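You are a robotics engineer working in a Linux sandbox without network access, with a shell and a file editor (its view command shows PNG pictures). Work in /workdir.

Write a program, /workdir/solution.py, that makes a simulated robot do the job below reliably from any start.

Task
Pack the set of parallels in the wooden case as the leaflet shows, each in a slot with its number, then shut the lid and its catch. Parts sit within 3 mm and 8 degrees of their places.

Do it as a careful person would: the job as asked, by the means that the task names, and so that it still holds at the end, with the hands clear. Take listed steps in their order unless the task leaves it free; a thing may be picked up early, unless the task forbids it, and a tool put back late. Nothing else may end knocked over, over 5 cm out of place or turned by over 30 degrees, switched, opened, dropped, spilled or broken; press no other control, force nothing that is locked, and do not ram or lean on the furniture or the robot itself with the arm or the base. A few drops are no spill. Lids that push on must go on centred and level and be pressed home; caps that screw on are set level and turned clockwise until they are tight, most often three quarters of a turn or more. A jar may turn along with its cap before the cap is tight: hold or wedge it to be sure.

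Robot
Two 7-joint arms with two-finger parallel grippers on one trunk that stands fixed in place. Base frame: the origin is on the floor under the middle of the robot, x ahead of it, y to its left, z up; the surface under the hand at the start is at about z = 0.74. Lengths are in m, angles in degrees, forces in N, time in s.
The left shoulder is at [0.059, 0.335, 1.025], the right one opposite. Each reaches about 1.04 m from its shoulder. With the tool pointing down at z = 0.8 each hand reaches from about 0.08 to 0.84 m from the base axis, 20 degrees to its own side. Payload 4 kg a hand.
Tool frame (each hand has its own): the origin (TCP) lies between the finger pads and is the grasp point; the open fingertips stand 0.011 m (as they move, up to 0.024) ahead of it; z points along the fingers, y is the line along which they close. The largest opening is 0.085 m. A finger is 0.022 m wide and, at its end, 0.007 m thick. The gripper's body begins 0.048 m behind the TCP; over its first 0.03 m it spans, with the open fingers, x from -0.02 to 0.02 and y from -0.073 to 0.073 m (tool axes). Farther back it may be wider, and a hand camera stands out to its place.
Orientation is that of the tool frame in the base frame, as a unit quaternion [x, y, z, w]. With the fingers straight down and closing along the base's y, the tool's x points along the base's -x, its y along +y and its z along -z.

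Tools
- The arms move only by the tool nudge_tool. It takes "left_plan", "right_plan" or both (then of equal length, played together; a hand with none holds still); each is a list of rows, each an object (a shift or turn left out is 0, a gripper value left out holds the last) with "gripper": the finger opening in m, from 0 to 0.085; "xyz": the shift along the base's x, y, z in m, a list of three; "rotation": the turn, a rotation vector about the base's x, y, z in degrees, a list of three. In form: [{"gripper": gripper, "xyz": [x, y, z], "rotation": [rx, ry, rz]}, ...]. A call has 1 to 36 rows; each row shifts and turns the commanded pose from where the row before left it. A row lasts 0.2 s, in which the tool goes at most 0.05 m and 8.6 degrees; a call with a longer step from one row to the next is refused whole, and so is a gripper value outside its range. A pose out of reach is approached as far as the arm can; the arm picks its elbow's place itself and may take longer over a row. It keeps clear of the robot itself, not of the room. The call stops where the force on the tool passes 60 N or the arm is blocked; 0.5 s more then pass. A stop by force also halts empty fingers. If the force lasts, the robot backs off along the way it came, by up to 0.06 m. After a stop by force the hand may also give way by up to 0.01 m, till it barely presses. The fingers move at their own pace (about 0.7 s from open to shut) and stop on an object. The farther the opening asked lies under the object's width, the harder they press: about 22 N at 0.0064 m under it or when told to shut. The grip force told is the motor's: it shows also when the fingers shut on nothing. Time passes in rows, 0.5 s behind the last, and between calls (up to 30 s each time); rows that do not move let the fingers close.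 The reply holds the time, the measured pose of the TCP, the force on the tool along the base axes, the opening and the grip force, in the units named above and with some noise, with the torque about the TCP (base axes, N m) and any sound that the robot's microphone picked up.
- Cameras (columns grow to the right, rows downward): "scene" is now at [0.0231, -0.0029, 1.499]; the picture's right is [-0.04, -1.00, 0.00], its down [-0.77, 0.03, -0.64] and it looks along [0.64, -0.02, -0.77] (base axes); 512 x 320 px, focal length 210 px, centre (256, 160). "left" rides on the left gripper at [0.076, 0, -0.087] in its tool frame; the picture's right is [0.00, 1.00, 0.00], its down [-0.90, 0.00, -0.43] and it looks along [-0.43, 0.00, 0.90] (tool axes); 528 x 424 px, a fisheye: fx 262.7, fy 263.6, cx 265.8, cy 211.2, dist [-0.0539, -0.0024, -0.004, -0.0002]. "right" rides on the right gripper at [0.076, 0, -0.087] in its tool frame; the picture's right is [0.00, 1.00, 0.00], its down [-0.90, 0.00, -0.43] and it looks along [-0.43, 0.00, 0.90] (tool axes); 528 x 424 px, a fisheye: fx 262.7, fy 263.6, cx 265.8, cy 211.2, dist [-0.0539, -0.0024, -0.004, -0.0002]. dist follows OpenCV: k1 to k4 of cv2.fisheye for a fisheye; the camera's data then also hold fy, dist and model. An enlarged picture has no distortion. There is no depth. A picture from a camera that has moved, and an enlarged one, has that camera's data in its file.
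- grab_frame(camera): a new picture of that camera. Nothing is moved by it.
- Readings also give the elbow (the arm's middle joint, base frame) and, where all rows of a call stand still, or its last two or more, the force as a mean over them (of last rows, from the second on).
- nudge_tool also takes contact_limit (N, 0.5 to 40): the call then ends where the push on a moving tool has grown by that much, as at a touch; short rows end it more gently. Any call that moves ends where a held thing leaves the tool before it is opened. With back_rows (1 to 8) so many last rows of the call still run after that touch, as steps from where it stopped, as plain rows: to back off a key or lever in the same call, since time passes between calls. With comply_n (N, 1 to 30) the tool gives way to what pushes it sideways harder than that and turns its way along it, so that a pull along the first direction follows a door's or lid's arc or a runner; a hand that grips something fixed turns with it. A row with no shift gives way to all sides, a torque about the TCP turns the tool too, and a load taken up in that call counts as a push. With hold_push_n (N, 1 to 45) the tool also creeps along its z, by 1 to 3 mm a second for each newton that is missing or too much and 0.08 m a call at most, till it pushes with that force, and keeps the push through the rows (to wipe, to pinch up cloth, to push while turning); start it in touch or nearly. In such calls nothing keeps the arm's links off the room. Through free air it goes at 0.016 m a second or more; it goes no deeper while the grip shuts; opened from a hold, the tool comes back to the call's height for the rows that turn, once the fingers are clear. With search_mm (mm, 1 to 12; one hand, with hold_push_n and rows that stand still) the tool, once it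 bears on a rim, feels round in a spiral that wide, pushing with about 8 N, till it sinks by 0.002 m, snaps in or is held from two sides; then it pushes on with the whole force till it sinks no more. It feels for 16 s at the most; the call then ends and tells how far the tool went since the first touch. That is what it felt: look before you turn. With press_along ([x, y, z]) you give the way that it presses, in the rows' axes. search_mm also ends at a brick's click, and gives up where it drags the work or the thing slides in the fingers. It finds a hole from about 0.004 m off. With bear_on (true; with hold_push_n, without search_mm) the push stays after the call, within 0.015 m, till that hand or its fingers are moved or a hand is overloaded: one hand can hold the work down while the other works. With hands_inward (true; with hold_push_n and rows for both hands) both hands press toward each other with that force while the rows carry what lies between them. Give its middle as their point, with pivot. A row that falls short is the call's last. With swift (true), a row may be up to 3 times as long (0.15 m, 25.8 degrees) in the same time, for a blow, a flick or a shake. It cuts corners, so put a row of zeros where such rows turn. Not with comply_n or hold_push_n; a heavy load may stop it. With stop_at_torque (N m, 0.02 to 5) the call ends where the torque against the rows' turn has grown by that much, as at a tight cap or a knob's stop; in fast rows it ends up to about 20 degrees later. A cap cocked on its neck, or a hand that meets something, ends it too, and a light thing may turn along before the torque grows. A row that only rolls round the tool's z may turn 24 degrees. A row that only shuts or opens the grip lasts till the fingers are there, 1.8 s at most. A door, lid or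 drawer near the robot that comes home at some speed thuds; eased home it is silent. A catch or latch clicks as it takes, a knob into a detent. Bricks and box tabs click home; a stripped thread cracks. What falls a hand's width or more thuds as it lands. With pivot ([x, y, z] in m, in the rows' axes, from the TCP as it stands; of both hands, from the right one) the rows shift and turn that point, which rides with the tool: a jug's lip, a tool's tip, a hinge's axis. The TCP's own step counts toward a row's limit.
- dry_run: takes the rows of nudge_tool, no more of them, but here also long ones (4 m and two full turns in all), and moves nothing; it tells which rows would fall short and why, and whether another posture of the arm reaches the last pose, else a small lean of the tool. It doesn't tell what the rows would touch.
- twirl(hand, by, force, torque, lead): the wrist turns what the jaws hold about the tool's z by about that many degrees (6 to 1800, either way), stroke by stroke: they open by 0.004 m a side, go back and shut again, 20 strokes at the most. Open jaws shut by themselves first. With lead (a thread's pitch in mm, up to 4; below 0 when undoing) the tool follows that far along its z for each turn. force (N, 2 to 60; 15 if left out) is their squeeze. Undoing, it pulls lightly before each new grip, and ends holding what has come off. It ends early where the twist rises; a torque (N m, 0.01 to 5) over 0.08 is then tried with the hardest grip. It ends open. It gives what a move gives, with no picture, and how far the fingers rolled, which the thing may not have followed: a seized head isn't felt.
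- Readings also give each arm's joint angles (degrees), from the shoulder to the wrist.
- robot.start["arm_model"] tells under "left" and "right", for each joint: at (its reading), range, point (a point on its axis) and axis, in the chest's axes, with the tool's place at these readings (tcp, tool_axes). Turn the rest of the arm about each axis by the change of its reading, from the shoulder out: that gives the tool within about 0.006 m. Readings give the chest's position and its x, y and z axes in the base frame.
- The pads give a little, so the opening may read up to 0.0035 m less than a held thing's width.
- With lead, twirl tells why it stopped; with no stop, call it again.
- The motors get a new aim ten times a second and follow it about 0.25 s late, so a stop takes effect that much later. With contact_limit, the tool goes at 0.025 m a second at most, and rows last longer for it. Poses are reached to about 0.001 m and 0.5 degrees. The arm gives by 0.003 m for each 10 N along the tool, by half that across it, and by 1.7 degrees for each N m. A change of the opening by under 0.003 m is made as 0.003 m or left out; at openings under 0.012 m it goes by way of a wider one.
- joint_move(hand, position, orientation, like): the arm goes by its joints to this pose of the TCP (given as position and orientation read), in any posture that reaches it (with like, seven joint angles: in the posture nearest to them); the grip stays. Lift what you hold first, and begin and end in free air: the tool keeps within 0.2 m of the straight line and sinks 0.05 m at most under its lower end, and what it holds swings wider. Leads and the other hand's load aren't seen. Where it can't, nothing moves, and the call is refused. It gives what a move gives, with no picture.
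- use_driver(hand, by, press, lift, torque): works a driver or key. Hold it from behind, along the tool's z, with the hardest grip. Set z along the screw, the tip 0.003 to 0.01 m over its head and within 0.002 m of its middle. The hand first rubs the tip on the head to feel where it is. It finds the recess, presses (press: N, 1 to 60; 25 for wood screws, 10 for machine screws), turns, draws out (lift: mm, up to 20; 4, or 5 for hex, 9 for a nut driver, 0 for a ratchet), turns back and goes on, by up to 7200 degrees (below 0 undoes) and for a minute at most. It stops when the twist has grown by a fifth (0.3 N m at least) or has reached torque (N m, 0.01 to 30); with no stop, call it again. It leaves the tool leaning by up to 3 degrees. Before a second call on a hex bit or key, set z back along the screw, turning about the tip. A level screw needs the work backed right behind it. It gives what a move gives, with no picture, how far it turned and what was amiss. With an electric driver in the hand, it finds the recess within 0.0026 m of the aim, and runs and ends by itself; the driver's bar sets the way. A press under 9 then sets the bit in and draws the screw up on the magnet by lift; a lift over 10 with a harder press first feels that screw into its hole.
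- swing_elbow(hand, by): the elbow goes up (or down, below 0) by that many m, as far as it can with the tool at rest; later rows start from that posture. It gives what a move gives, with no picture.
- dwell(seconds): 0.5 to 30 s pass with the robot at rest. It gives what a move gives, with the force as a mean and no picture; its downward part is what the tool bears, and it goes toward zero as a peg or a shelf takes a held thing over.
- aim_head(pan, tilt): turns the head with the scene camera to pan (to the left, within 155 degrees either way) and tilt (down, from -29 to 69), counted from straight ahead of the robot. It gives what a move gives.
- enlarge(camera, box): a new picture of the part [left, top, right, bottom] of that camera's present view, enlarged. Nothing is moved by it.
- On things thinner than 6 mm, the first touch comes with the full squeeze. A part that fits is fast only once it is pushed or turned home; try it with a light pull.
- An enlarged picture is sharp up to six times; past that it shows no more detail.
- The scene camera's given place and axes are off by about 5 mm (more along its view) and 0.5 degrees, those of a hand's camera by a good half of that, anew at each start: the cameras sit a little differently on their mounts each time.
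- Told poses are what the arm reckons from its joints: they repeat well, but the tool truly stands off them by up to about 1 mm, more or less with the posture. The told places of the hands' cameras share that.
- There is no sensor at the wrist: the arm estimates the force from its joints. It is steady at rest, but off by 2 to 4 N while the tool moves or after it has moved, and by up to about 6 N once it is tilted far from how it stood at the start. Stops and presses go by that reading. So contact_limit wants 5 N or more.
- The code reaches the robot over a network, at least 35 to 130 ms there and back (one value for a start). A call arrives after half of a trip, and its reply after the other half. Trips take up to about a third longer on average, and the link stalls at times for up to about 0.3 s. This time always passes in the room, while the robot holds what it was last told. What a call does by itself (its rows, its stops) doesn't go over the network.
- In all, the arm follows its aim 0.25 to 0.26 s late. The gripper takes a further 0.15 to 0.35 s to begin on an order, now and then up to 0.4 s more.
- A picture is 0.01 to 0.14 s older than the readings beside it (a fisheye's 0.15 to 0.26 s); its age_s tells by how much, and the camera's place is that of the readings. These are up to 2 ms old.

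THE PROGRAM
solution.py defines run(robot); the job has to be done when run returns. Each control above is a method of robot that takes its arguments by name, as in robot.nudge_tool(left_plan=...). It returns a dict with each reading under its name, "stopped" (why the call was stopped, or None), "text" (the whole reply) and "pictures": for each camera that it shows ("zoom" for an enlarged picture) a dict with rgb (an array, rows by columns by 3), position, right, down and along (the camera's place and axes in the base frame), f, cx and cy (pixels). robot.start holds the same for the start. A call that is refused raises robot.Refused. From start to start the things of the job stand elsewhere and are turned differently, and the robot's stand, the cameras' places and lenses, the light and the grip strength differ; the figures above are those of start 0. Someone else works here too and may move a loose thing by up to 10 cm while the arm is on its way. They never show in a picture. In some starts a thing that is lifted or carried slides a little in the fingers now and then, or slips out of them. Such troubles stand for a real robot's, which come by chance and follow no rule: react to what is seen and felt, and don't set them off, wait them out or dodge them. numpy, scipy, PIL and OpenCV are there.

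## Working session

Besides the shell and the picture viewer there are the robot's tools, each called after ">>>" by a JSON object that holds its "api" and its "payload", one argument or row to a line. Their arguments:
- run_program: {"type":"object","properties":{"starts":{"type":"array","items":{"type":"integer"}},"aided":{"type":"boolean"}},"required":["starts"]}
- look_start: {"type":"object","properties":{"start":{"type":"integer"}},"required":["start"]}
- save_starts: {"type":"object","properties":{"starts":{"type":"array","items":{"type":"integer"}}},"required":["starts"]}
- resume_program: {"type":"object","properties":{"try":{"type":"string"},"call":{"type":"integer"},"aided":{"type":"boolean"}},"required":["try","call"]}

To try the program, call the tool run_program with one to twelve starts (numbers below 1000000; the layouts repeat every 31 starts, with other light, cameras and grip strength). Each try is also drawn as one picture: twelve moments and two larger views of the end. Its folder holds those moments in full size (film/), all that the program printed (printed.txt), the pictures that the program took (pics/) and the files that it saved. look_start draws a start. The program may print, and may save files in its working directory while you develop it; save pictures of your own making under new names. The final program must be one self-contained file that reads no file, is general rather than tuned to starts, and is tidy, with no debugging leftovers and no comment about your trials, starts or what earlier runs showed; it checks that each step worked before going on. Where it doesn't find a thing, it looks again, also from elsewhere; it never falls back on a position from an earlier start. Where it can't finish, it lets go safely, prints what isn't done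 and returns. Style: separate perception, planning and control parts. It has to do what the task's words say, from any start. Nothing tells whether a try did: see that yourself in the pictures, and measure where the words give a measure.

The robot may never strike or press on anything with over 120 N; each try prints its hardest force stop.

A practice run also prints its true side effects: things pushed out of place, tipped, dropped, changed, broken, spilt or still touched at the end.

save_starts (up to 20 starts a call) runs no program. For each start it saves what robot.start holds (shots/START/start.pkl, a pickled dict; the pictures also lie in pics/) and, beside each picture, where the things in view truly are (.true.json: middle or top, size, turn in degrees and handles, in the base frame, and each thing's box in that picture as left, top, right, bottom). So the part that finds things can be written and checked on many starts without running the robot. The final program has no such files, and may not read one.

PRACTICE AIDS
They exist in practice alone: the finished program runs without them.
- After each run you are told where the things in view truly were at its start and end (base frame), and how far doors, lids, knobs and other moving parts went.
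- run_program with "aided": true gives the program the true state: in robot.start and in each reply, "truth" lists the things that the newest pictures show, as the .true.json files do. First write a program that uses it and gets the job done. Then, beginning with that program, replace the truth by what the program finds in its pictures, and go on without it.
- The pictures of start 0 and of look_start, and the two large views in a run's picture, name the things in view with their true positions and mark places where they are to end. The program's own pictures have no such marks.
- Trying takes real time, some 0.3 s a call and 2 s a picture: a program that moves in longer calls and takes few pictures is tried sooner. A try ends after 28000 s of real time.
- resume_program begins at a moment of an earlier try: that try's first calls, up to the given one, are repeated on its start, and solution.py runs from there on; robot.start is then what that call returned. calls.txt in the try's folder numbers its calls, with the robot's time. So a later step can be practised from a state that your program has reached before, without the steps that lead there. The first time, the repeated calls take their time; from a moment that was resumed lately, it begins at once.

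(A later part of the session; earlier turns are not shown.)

```bash
cd /workdir && wc -l src/*
```

```text
   233 src/00_head.py
   306 src/10_see.py
   339 src/12_see_parts.py
   258 src/20_plan.py
   348 src/22_plan_moves.py
   105 src/24_plan_case.py
   156 src/30_arm.py
   168 src/40_survey.py
   212 src/50_pack.py
   125 src/60_close.py
  2250 total
```

```bash
cd /workdir && cat src/00_head* src/20_plan.py
```

```text
"""Packs a set of parallels into its wooden case, then shuts the lid and its catch.

The order is the leaflet's: oilstone and oil bottle, then the parallels from the tallest
pair (at the hinge) to the lowest, then the lid, then the catch.

The file has four parts: what is known of the things, perception, planning and control.
Lengths are in metres and angles in radians, but for the rows sent to the robot.
"""
import itertools
from dataclasses import dataclass, field, replace
from functools import cached_property, partial

import cv2
import numpy as np
from numpy.lib.stride_tricks import sliding_window_view
from scipy.ndimage import uniform_filter
from scipy.optimize import least_squares, linear_sum_assignment
from scipy.sparse import csr_array
from scipy.sparse.csgraph import dijkstra
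from scipy.spatial.transform import Rotation

MM = 0.001
DEG = np.pi / 180
UP = np.array([0.0, 0.0, 1.0])


class Trouble(Exception):
    """A step did not work."""


class Lost(Trouble):
    """A part is no longer where it was known to be."""

    def __init__(self, kind, point, how):
        super().__init__(f'the {kind.name} {how}')
        self.kind, self.point = kind, point


# ======================================================================================
# The things and the robot
# ======================================================================================
TABLE_Z = 0.74

# The case's frame: origin in the middle of the insert's top, x along the slots, y to the hinge.
CASE_HALF, INSERT_HALF = np.array([137.3, 97.3]) * MM, np.array([124.6, 89.7]) * MM
CASE_HEIGHT = 28 * MM
INSERT_Z = TABLE_Z + CASE_HEIGHT
RECESS_DEPTH = 8 * MM
SLOT_X, SLOT_PITCH, SLOT_LENGTH, SLOT_WIDTH = 73.9 * MM, 22 * MM, 101.5 * MM, 4.8 * MM
SIZES = (46, 42, 38, 34, 30, 26, 22, 18)                # the slots' numbers, from the hinge on
SLOT_Y = {size: (3.5 - row) * SLOT_PITCH for row, size in enumerate(SIZES)}
POCKET_Y, POCKET_SIZE = -27.9 * MM, (17.7 * MM, 72.2 * MM)
HOLE_Y, HOLE_RADIUS = 52 * MM, 11.8 * MM
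ARROW_SIZE = (6.4 * MM, 7.0 * MM)                       # the triangles beside each number
ARROWS = np.array([[side * SLOT_X + end * 21 * MM, y - 9 * MM, 0.0]
                   for side in (-1, 1) for end in (-1, 1) for y in SLOT_Y.values()])
HINGE = np.array([0.0, 99.0, 0.3]) * MM
LID_OPEN, LID_LENGTH, LID_DEPTH, LID_WALL = 100 * DEG, 196.5 * MM, 48 * MM, 7.5 * MM
HASP_PIVOT = np.array([198.7, 18.0]) * MM               # along the lid, and up from its rim
HASP_LENGTH, HASP_WIDTH = 38 * MM, 26 * MM
HASP_OPEN, HASP_STOP = 80 * DEG, 100 * DEG

RACK_SIZE, RACK_FLOOR_Z = np.array([264.0, 70.0, 15.0]) * MM, TABLE_Z + 7 * MM
FLOORS = np.array([TABLE_Z, RACK_FLOOR_Z, TABLE_Z + RACK_SIZE[2], INSERT_Z - RECESS_DEPTH, INSERT_Z])
LEAFLET_HEIGHT, LEAFLET_LEAN = 0.305, 30 * DEG
CAP_HEIGHT, BOTTLE_SHOULDER = 15 * MM, 19 * MM          # both down from the oil bottle's top

UPPER_ARM, FOREARM, WRIST_TO_TCP = 0.4208, 0.3143, 0.3095
FINGER_WIDTH, FULL_OPENING = 22 * MM, 85 * MM
CAMERA_PLACE = np.array([0.0763, 0.0, -0.0866])         # in the tool's frame
CAMERA_AXES = np.array([[0.0, -0.9026, -0.4305], [1.0, 0.0, 0.0], [0.0, -0.4305, 0.9026]])


def unit(v):
    return v / np.linalg.norm(v, axis=-1, keepdims=True)


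def wrap(angle, period=2 * np.pi):
    return (angle + period / 2) % period - period / 2


def turn(vector):
    """The rotation matrix of a rotation vector, or of several."""
    return Rotation.from_rotvec(vector).as_matrix()


def azimuth(v):
    return np.arctan2(v[..., 1], v[..., 0])


def heading(angle):
    return np.array([np.cos(angle), np.sin(angle), 0.0])


@dataclass
class Frame:
    """A rigid frame: its origin, and its axes as columns."""
    p: np.ndarray
    R: np.ndarray = field(default_factory=lambda: np.eye(3))

    @staticmethod
    def level(x, y, z, yaw=0.0):
        return Frame(np.array([x, y, z], float), turn(yaw * UP))

    @property
    def yaw(self):
        return azimuth(self.R[:, 0])

    def __call__(self, points):
        return self.p + np.asarray(points) @ self.R.T

    def local(self, points):
        return (np.asarray(points) - self.p) @ self.R

    def __matmul__(self, other):
        return Frame(self(other.p), self.R @ other.R)

    def inverse(self):
        return Frame(-self.p @ self.R, self.R.T)

    def shifted(self, by):
        return Frame(self.p + by, self.R)

    def turned(self, vector, about):
        spin = turn(vector)
        return Frame(about + spin @ (self.p - about), spin @ self.R)


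@dataclass
class Box:
    frame: Frame
    half: np.ndarray

    @staticmethod
    def spanning(frame, low, high):
        low, high = np.array(low, float), np.array(high, float)
        return Box(frame @ Frame((low + high) / 2), (high - low) / 2)

    def grown(self, by):
        return Box(self.frame, self.half + by)

    def distance(self, points):
        d = np.abs(self.frame.local(points)) - self.half
        return np.linalg.norm(np.maximum(d, 0), axis=-1) + np.minimum(d.max(axis=-1), 0)

    def hides(self, eye, points):
        """Whether the sight line from the eye to each point runs through the box."""
        start, way = self.frame.local(eye), (points - eye) @ self.frame.R + 1e-12
        low, high = np.sort([(-self.half - start) / way, (self.half - start) / way], axis=0)
        return np.maximum(low.max(axis=-1), 0) < np.minimum(high.min(axis=-1), 1)

    def points(self, step=np.inf):
        """Its corners, or points all through it."""
        ticks = [np.linspace(-h, h, int(2 * h / step) + 2) for h in self.half]
        return self.frame(np.array(list(itertools.product(*ticks))))


@dataclass(frozen=True)
class Kind:
    """A kind of part. Its frame has the origin in the middle of its top, and x along it."""
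    name: str
    size: tuple             # length, width and height
    top: tuple              # length and width of the top face
    seats: tuple            # x, y and turn of its places in the case
    colours: tuple
    is_round: bool = False

    @property
    def height(self):
        return self.size[2]

    def box(self, frame):
        return Box(frame @ Frame(-self.height / 2 * UP), np.array(self.size) / 2)

    def seat(self, k):
        x, y, yaw = self.seats[k]
        return Frame.level(x, y, self.height - RECESS_DEPTH, yaw)


STONE = Kind('oilstone', (70 * MM, 16 * MM, 20 * MM), (70 * MM, 16 * MM),
             ((0, POCKET_Y, np.pi / 2),), ('stone',))
BOTTLE = Kind('oil bottle', (22 * MM, 22 * MM, 44 * MM), (12.4 * MM, 12.4 * MM),
              ((0, HOLE_Y, 0),), ('cap', 'oil'), is_round=True)
PARALLELS = {size: Kind(f'{size} mm parallel', (100 * MM, 4 * MM, size * MM), (100 * MM, 4 * MM),
                        ((-SLOT_X, y, 0), (SLOT_X, y, 0)), ('steel',))
             for size, y in SLOT_Y.items()}

# How much redder and bluer than the green bench top things are, as logarithms.
HUES = {'bench': (0.0, 0.0), 'insert': (0.12, 0.13), 'steel': (0.24, 0.08), 'rack': (-0.05, 0.5),
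        'wood': (0.48, -0.25), 'stone': (0.85, -0.28), 'cap': (0.8, 0.03), 'oil': (0.68, -0.58)}


@dataclass(eq=False)
class Part:
    kind: Kind
    frame: Frame
    seat: int = None        # which of its kind's seats it is packed in
    astray: bool = False    # whether it had to be searched for

    def box(self):
        return self.kind.box(self.frame)


def case_box(case):
    return Box.spanning(case, np.r_[-CASE_HALF, -CASE_HEIGHT], np.r_[CASE_HALF, 0])


def lid_frame(case, angle):
    """The lid opened by `angle`: origin on the hinge, axes like the case's when it is shut."""
    return case @ Frame(HINGE, turn([-angle, 0.0, 0.0]))


def hasp_frame(case, lid, angle):
    """The hasp raised by `angle` from the lid's front: origin on its pivot, -y along it."""
    pivot = np.array([0.0, -HASP_PIVOT[0], HASP_PIVOT[1]])
    return lid_frame(case, lid) @ Frame(pivot, turn([np.pi / 2 - angle, 0.0, 0.0]))


def tip_reach(opening):
    """How far the fingertips stand ahead of the TCP; they swing back as the fingers open."""
    link, out = 57.2 * MM, opening / 2 - 5 * MM
    return 24 * MM - 0.93 * (link - np.sqrt(link ** 2 - out ** 2))


def finger_boxes(tool, opening):
    """The two fingers, the links behind them and the palm."""
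    gap, tip = opening / 2 / MM + 0.3, tip_reach(opening) / MM
    spans = np.array([[[-12, gap, tip - 40], [12, gap + 14, tip + 1]],
                      [[-20, gap, -80], [20, gap + 40, tip - 40]],
                      [[-20, 0, -80], [20, 40, -46]]]) * MM
    return [Box.spanning(tool @ Frame.level(0, 0, 0, side), *span) for side in (0, np.pi) for span in spans]


# ======================================================================================
# Planning
# ======================================================================================
# A pose is [x, y, z, yaw, lean x, lean y]: the TCP, the way the camera stands out from an
# upright tool, and the way and angle by which the fingers then swing out of the vertical.
FINGERS_DOWN = np.diag([1.0, -1.0, -1.0])
CLEARANCE, TRUNK_ROOM = 20 * MM, 0.15


def pose_axes(poses):
    poses = np.atleast_2d(poses)
    zero = np.zeros(len(poses))
    lean = turn(np.c_[poses[:, 5], -poses[:, 4], zero])
    return lean @ turn(np.c_[zero, zero, poses[:, 3]]) @ FINGERS_DOWN


def pose_frame(pose):
    return Frame(np.array(pose[:3]), pose_axes(pose)[0])


def frame_pose(frame, near_yaw):
    along = frame.R[:, 2]
    lean = along[:2] / np.sinc(np.arccos(np.clip(-along[2], -1, 1)) / np.pi)
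    yaw = azimuth(turn([-lean[1], lean[0], 0.0]) @ frame.R[:, 0])
    return np.r_[frame.p, near_yaw + wrap(yaw - near_yaw), lean]


def pose_distance(a, b):
    d = np.asarray(b) - a
    return (np.linalg.norm(d[..., :3], axis=-1) + 0.06 * np.abs(d[..., 3])
            + 0.15 * np.linalg.norm(d[..., 4:], axis=-1))


def between(a, b, step=0.012):
    return np.linspace(a, b, int(pose_distance(a, b) / step) + 2)


def lid_boxes(case, angle):
    """The hollow lid and, last, the hasp that stands out from its front."""
    lid, x, y, z = lid_frame(case, angle), CASE_HALF[0], -LID_LENGTH, LID_DEPTH
    spans = [([-x, y, z - LID_WALL], [x, 0, z]), ([-x, y, 0], [x, y + LID_WALL, z]),
             ([-x, -LID_WALL, 0], [x, 0, z]), ([-x, y, 0], [LID_WALL - x, 0, z]),
             ([x - LID_WALL, y, 0], [x, 0, z]),
             ([-HASP_WIDTH / 2, y - HASP_LENGTH - 3 * MM, 8 * MM], [HASP_WIDTH / 2, y, 30 * MM])]
    return [Box.spanning(lid, low, high) for low, high in spans]


def hand_balls(opening):
    """The gripper, its camera and the wrist as balls [x, y, z, radius] in the tool's frame."""
    g, tip = opening / 2 / MM, tip_reach(opening) / MM
    balls = []
    for s in (-1, 1):
        for x in (-7.5, 0, 7.5):
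            balls += [[x, s * (g + 3.5), tip - z, 3.5] for z in (3.5, 12, 22, 33)]
        balls += [[0, s * (g + 6), tip - z, 8] for z in (13, 23, 33)]
        knuckle = np.array([50 + 0.25 * g, -71 - 0.3 * g])
        for t in np.linspace(0, 1, 6):
            y, z = (1 - t) * np.array([g + 10, tip - 48]) + t * knuckle
            balls += [[x, s * y, z, 12] for x in (-6, 6)]
        balls += [[x, s * (8 + 0.4 * g), -45, 10] for x in (-10, 10)]
        balls += [[50, s * y, -160, 22] for y in (10, 30)]
    balls += [[0, 0, -z, 41] for z in (90, 115, 135)]
    balls += [[0, 0, -z, 48] for z in (170, 200, 230, 260, 290, 315)]
    balls += [[84, 0, -100, 21], [60, 0, -118, 14]]
    return np.array(balls) * MM


def ways_out(tools, distances):
    """Shifts that draw each tool off what it has between its fingers, as steeply as can be."""
    across = np.array([tool.R[:, 1] for tool in tools])
    return unit(UP + 1e-9 - across * across[:, 2:])[:, None] * np.array(distances)[:, None]


class Reach:
    """Where one arm can put its tool, with the elbow held up, and what it would touch there."""

    def __init__(self, shoulder):
        self.shoulder = np.array(shoulder)

    def outward(self, point):
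        return azimuth(np.asarray(point)[..., :3] - self.shoulder)

    def pose(self, frame):
        return frame_pose(frame, self.outward(frame.p))

    def joints(self, poses, axes):
        wrist = poses[:, :3] - WRIST_TO_TCP * axes[:, :, 2]
        span = np.linalg.norm(wrist - self.shoulder, axis=1, keepdims=True)
        along = (wrist - self.shoulder) / span
        foot = np.minimum((UPPER_ARM ** 2 - FOREARM ** 2 + span ** 2) / (2 * span), UPPER_ARM)
        rise = np.sqrt(UPPER_ARM ** 2 - foot ** 2)
        return self.shoulder + foot * along + rise * unit(UP - along * along[:, 2:]), wrist

    def slack(self, poses):
        """The least room to a joint's end; 1 is ample, and below 0 is too near."""
        poses = np.atleast_2d(poses)
        axes = pose_axes(poses)
        elbow, wrist = self.joints(poses, axes)
        x, y, z = np.einsum('ni,nij->jn', unit(wrist - elbow), axes)
        bend, roll = np.arccos(np.clip(z, -1, 1)), np.arctan2(y, x)
        span = np.linalg.norm(wrist - self.shoulder, axis=1)
        wound = np.abs(poses[:, 3] - self.outward(wrist))
        return np.min([(0.724 - span) / 0.03, (span - 0.28) / 0.03, (112 * DEG - bend) / (10 * DEG),
                       (np.linalg.norm(wrist[:, :2], axis=1) - TRUNK_ROOM) / 0.03,
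                       (bend - 15 * DEG) / (10 * DEG), (160 * DEG - np.abs(roll)) / (20 * DEG),
                       (170 * DEG - wound) / (20 * DEG)], axis=0)

    def clearance(self, poses, balls, boxes):
        """The least distance of the hand's balls, and of the arm, from the boxes (to 40 mm)."""
        poses = np.atleast_2d(poses)
        axes = pose_axes(poses)
        elbow, wrist = self.joints(poses, axes)
        share = np.linspace(0, 1, 7)[:, None]
        hand = poses[:, None, :3] + balls[:, :3] @ axes.transpose(0, 2, 1)
        arm = np.concatenate([elbow[:, None] + share * (end - elbow)[:, None]
                              for end in (wrist, self.shoulder)], axis=1)
        least = np.full(len(poses), 40 * MM)
        for points, radii in ((hand, balls[:, 3]), (arm, np.full(arm.shape[1], 55 * MM))):
            middles = points.mean(axis=0)
            sizes = np.linalg.norm(points - middles, axis=-1).max(axis=0) + radii
            for box in boxes:
                near = box.distance(middles) < sizes + 40 * MM
                if near.any():
                    gaps = box.distance(points[:, near]) - radii[near]
                    least = np.minimum(least, gaps.min(axis=1))
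        return least

    def boxes(self, tool, opening):
        """The arm with its tool at a frame, as boxes for the other arm to keep clear of."""
        (elbow,), (wrist,) = self.joints(tool.p[None], tool.R[None])
        spans = np.array([[[-42, -72, -135], [42, 72, -80]], [[40, -22, -132], [106, 22, -78]],
                          [[-48, -52, -360], [73, 52, -135]]]) * MM
        limbs = [Box(frame_along((elbow + end) / 2, unit(end - elbow)),
                     np.array([np.linalg.norm(end - elbow) / 2, 0, 0]) + 55 * MM)
                 for end in (wrist, self.shoulder)]
        return finger_boxes(tool, opening) + [Box.spanning(tool, *span) for span in spans] + limbs

    def leaned(self, poses):
        """The poses with the least lean away from the shoulder that the arm reaches."""
        out = unit(poses[:, :2] - self.shoulder[:2])
        tries = np.array([np.c_[poses[:, :4], lean * DEG * out] for lean in range(0, 50, 5)])
        slack = self.slack(tries.reshape(-1, 6)).reshape(tries.shape[:2])
        return tries[np.minimum(slack, 0.4).argmax(axis=0), np.arange(len(poses))]


def lowest_clear(reach, poses, heights, balls, boxes):
    """The poses, each at the first of some heights at which it is clear and within reach."""
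    found = []
    for height in heights:
        poses[:, 2] = TABLE_Z + height
        poses = reach.leaned(poses)
        usable = reach.slack(poses) > 0
        for some in np.array_split(np.flatnonzero(usable), len(poses) // 40 + 1):
            usable[some] = reach.clearance(poses[some], balls, boxes) > CLEARANCE + 3 * MM
        found.extend(poses[usable])
        poses = poses[~usable]
    return found


def find_route(reach, start, goal, balls, boxes, hazard=None):
    """Poses that lead from start to goal clear of the boxes, by a lazily checked roadmap.

    A way's cost is its length, weighted by the hazard at its points if that is given.
    """
    ends = np.array([start, goal])
    room = np.minimum(reach.clearance(ends, balls, boxes) - 1.5 * MM, CLEARANCE)
    slack = np.minimum(reach.slack(ends) - 0.15, 0.0)

    def is_free(a, b):
        poses = between(a, b)
        near = pose_distance(ends[:, None], poses[None])
        needed = np.minimum((room[:, None] + 0.12 * near).min(axis=0), CLEARANCE)
        least = np.minimum((slack[:, None] + 3 * near).min(axis=0), 0.0)
        return np.all(reach.slack(poses) >= least) and np.all(reach.clearance(poses, balls, boxes) >= needed)

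    def cost(a, b):
        weights = 1.0 if hazard is None else 1 + hazard(np.linspace(a, b, 9)[1::2, ..., :3]).mean(axis=0)
        return pose_distance(a, b) * weights

    def cheapest_way(nodes):
        pairs = np.argwhere(pose_distance(nodes[:, None], nodes) < 0.15)
        costs, free = np.zeros((len(nodes),) * 2), set()
        costs[tuple(pairs.T)] = cost(*nodes[pairs.T]) + 0.01
        graph = csr_array(costs)
        for _ in range(300):
            onward, path = dijkstra(graph, indices=1, return_predecessors=True)[1], [0]
            while path[-1] not in (1, -9999):
                path.append(onward[path[-1]])
            if path[-1] != 1:
                return None
            steps = set(zip(path[1:], path))
            free |= {step for step in steps - free if is_free(*nodes[list(step)])}
            if steps <= free:
                return list(nodes[path])
            for step in steps - free:
                graph[step] = np.inf
        return None

    def shortened(way):
        if len(way) < 2:
            return []
        sums = np.cumsum(cost(np.array(way[:-1]), np.array(way[1:])))
        k = next((k for k in range(len(way) - 1, 1, -1)
                  if cost(way[0], way[k]) < 1.1 * sums[k - 1] and is_free(way[0], way[k])), 1)
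        return [way[k]] + shortened(way[k:])

    if is_free(start, goal) and (hazard is None or pose_distance(start, goal) < 0.12):
        return [goal]
    nodes = [end + np.r_[0, 0, up, 0, 0, 0] for up in (0, 0.015, 0.035, 0.07, 0.14, 0.25) for end in ends]
    lowest, random = (balls[:, 2] + balls[:, 3]).max() + CLEARANCE, np.random.default_rng(1)
    ladders = [np.array([5, 20, 35, 60, 130, 240]), np.array([140, 240]), np.array([250, 320]), np.array([60, 190])]
    for heights, spread in zip(ladders[hazard is None:] + ladders, (0.1, 0.12, 0.14, 0.16, 0.2, 0.2, 0.2)):
        poses = start + random.uniform(-0.1, 1.1, (300, 1)).clip(0, 1) * (goal - start)
        poses[:, [0, 1, 3]] += random.normal(0, spread, (len(poses), 3)) * [1.3, 0.6, 4]
        nodes += lowest_clear(reach, poses[np.lexsort((poses[:, 0], poses[:, 1] // 0.1))],
                              lowest + heights * MM, balls, boxes)
        way = cheapest_way(np.array(nodes))
        if way:
            return shortened(way)
    raise Trouble('no clear way for the arm')


def eyes_over(point, height):
    """Places for a camera about straight over a point, each with a cost."""
    return eyes_around(point, height, [np.zeros(3)]) + [
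        (eye, cost + 0.08) for eye, cost in eyes_around(point, height, slant=0.25)]


def eyes_around(point, height, sides=None, slant=0.42):
    """Places for a camera that looks down on a point at a slant from some sides."""
    sides = [heading(a * DEG) for a in range(0, 360, 60)] if sides is None else sides
    return [(point + more * height * (UP + slant * side), 0.4 * (more - 1))
            for side in sides for more in (1, 1.3, 1.7)]


def vantages(reach, now, points, eyes, balls, boxes, screens, yaws=None):
    """Poses from which the hand's camera looks down on the points, the handiest first."""
    out = reach.outward(points.mean(axis=0))
    yaws = out + np.arange(-150, 151, 30) * DEG if yaws is None else yaws
    marks = np.vstack([points, points.mean(axis=0) + 0.3 * (points - points.mean(axis=0))])
    hidden = [np.any([box.hides(eye, marks) for box in screens], axis=0) for eye, _ in eyes]
    eyes = [(eye, cost + lost.mean()) for (eye, cost), lost in zip(eyes, hidden) if lost[len(points):].mean() < 0.55]
    table = [np.r_[eye, out + wrap(yaw - out), lean * DEG * heading(out)[:2], cost + 0.003 * lean]
             for (eye, cost), yaw, lean in itertools.product(eyes, yaws, range(0, 41, 10))]
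    if not table:
        return
    poses, costs = np.array(table)[:, :6], np.array(table)[:, 6]
    axes = pose_axes(poses)
    rays = unit((points[None] - poses[:, None, :3]) @ (axes @ CAMERA_AXES))
    shown = np.mean((rays[..., 2] > np.cos(52 * DEG)) & (np.abs(rays[..., 1] + 0.24) < 0.42), axis=1)
    poses[:, :3] -= axes @ CAMERA_PLACE
    costs = costs + 0.3 * pose_distance(now, poses) + 0.5 * (1 - shown)
    usable = np.flatnonzero((reach.slack(poses) > 0.2) & (shown > 0.6))
    for k in usable[np.argsort(costs[usable])]:
        if reach.clearance(poses[k], balls, boxes)[0] > CLEARANCE:
            yield poses[k]
```

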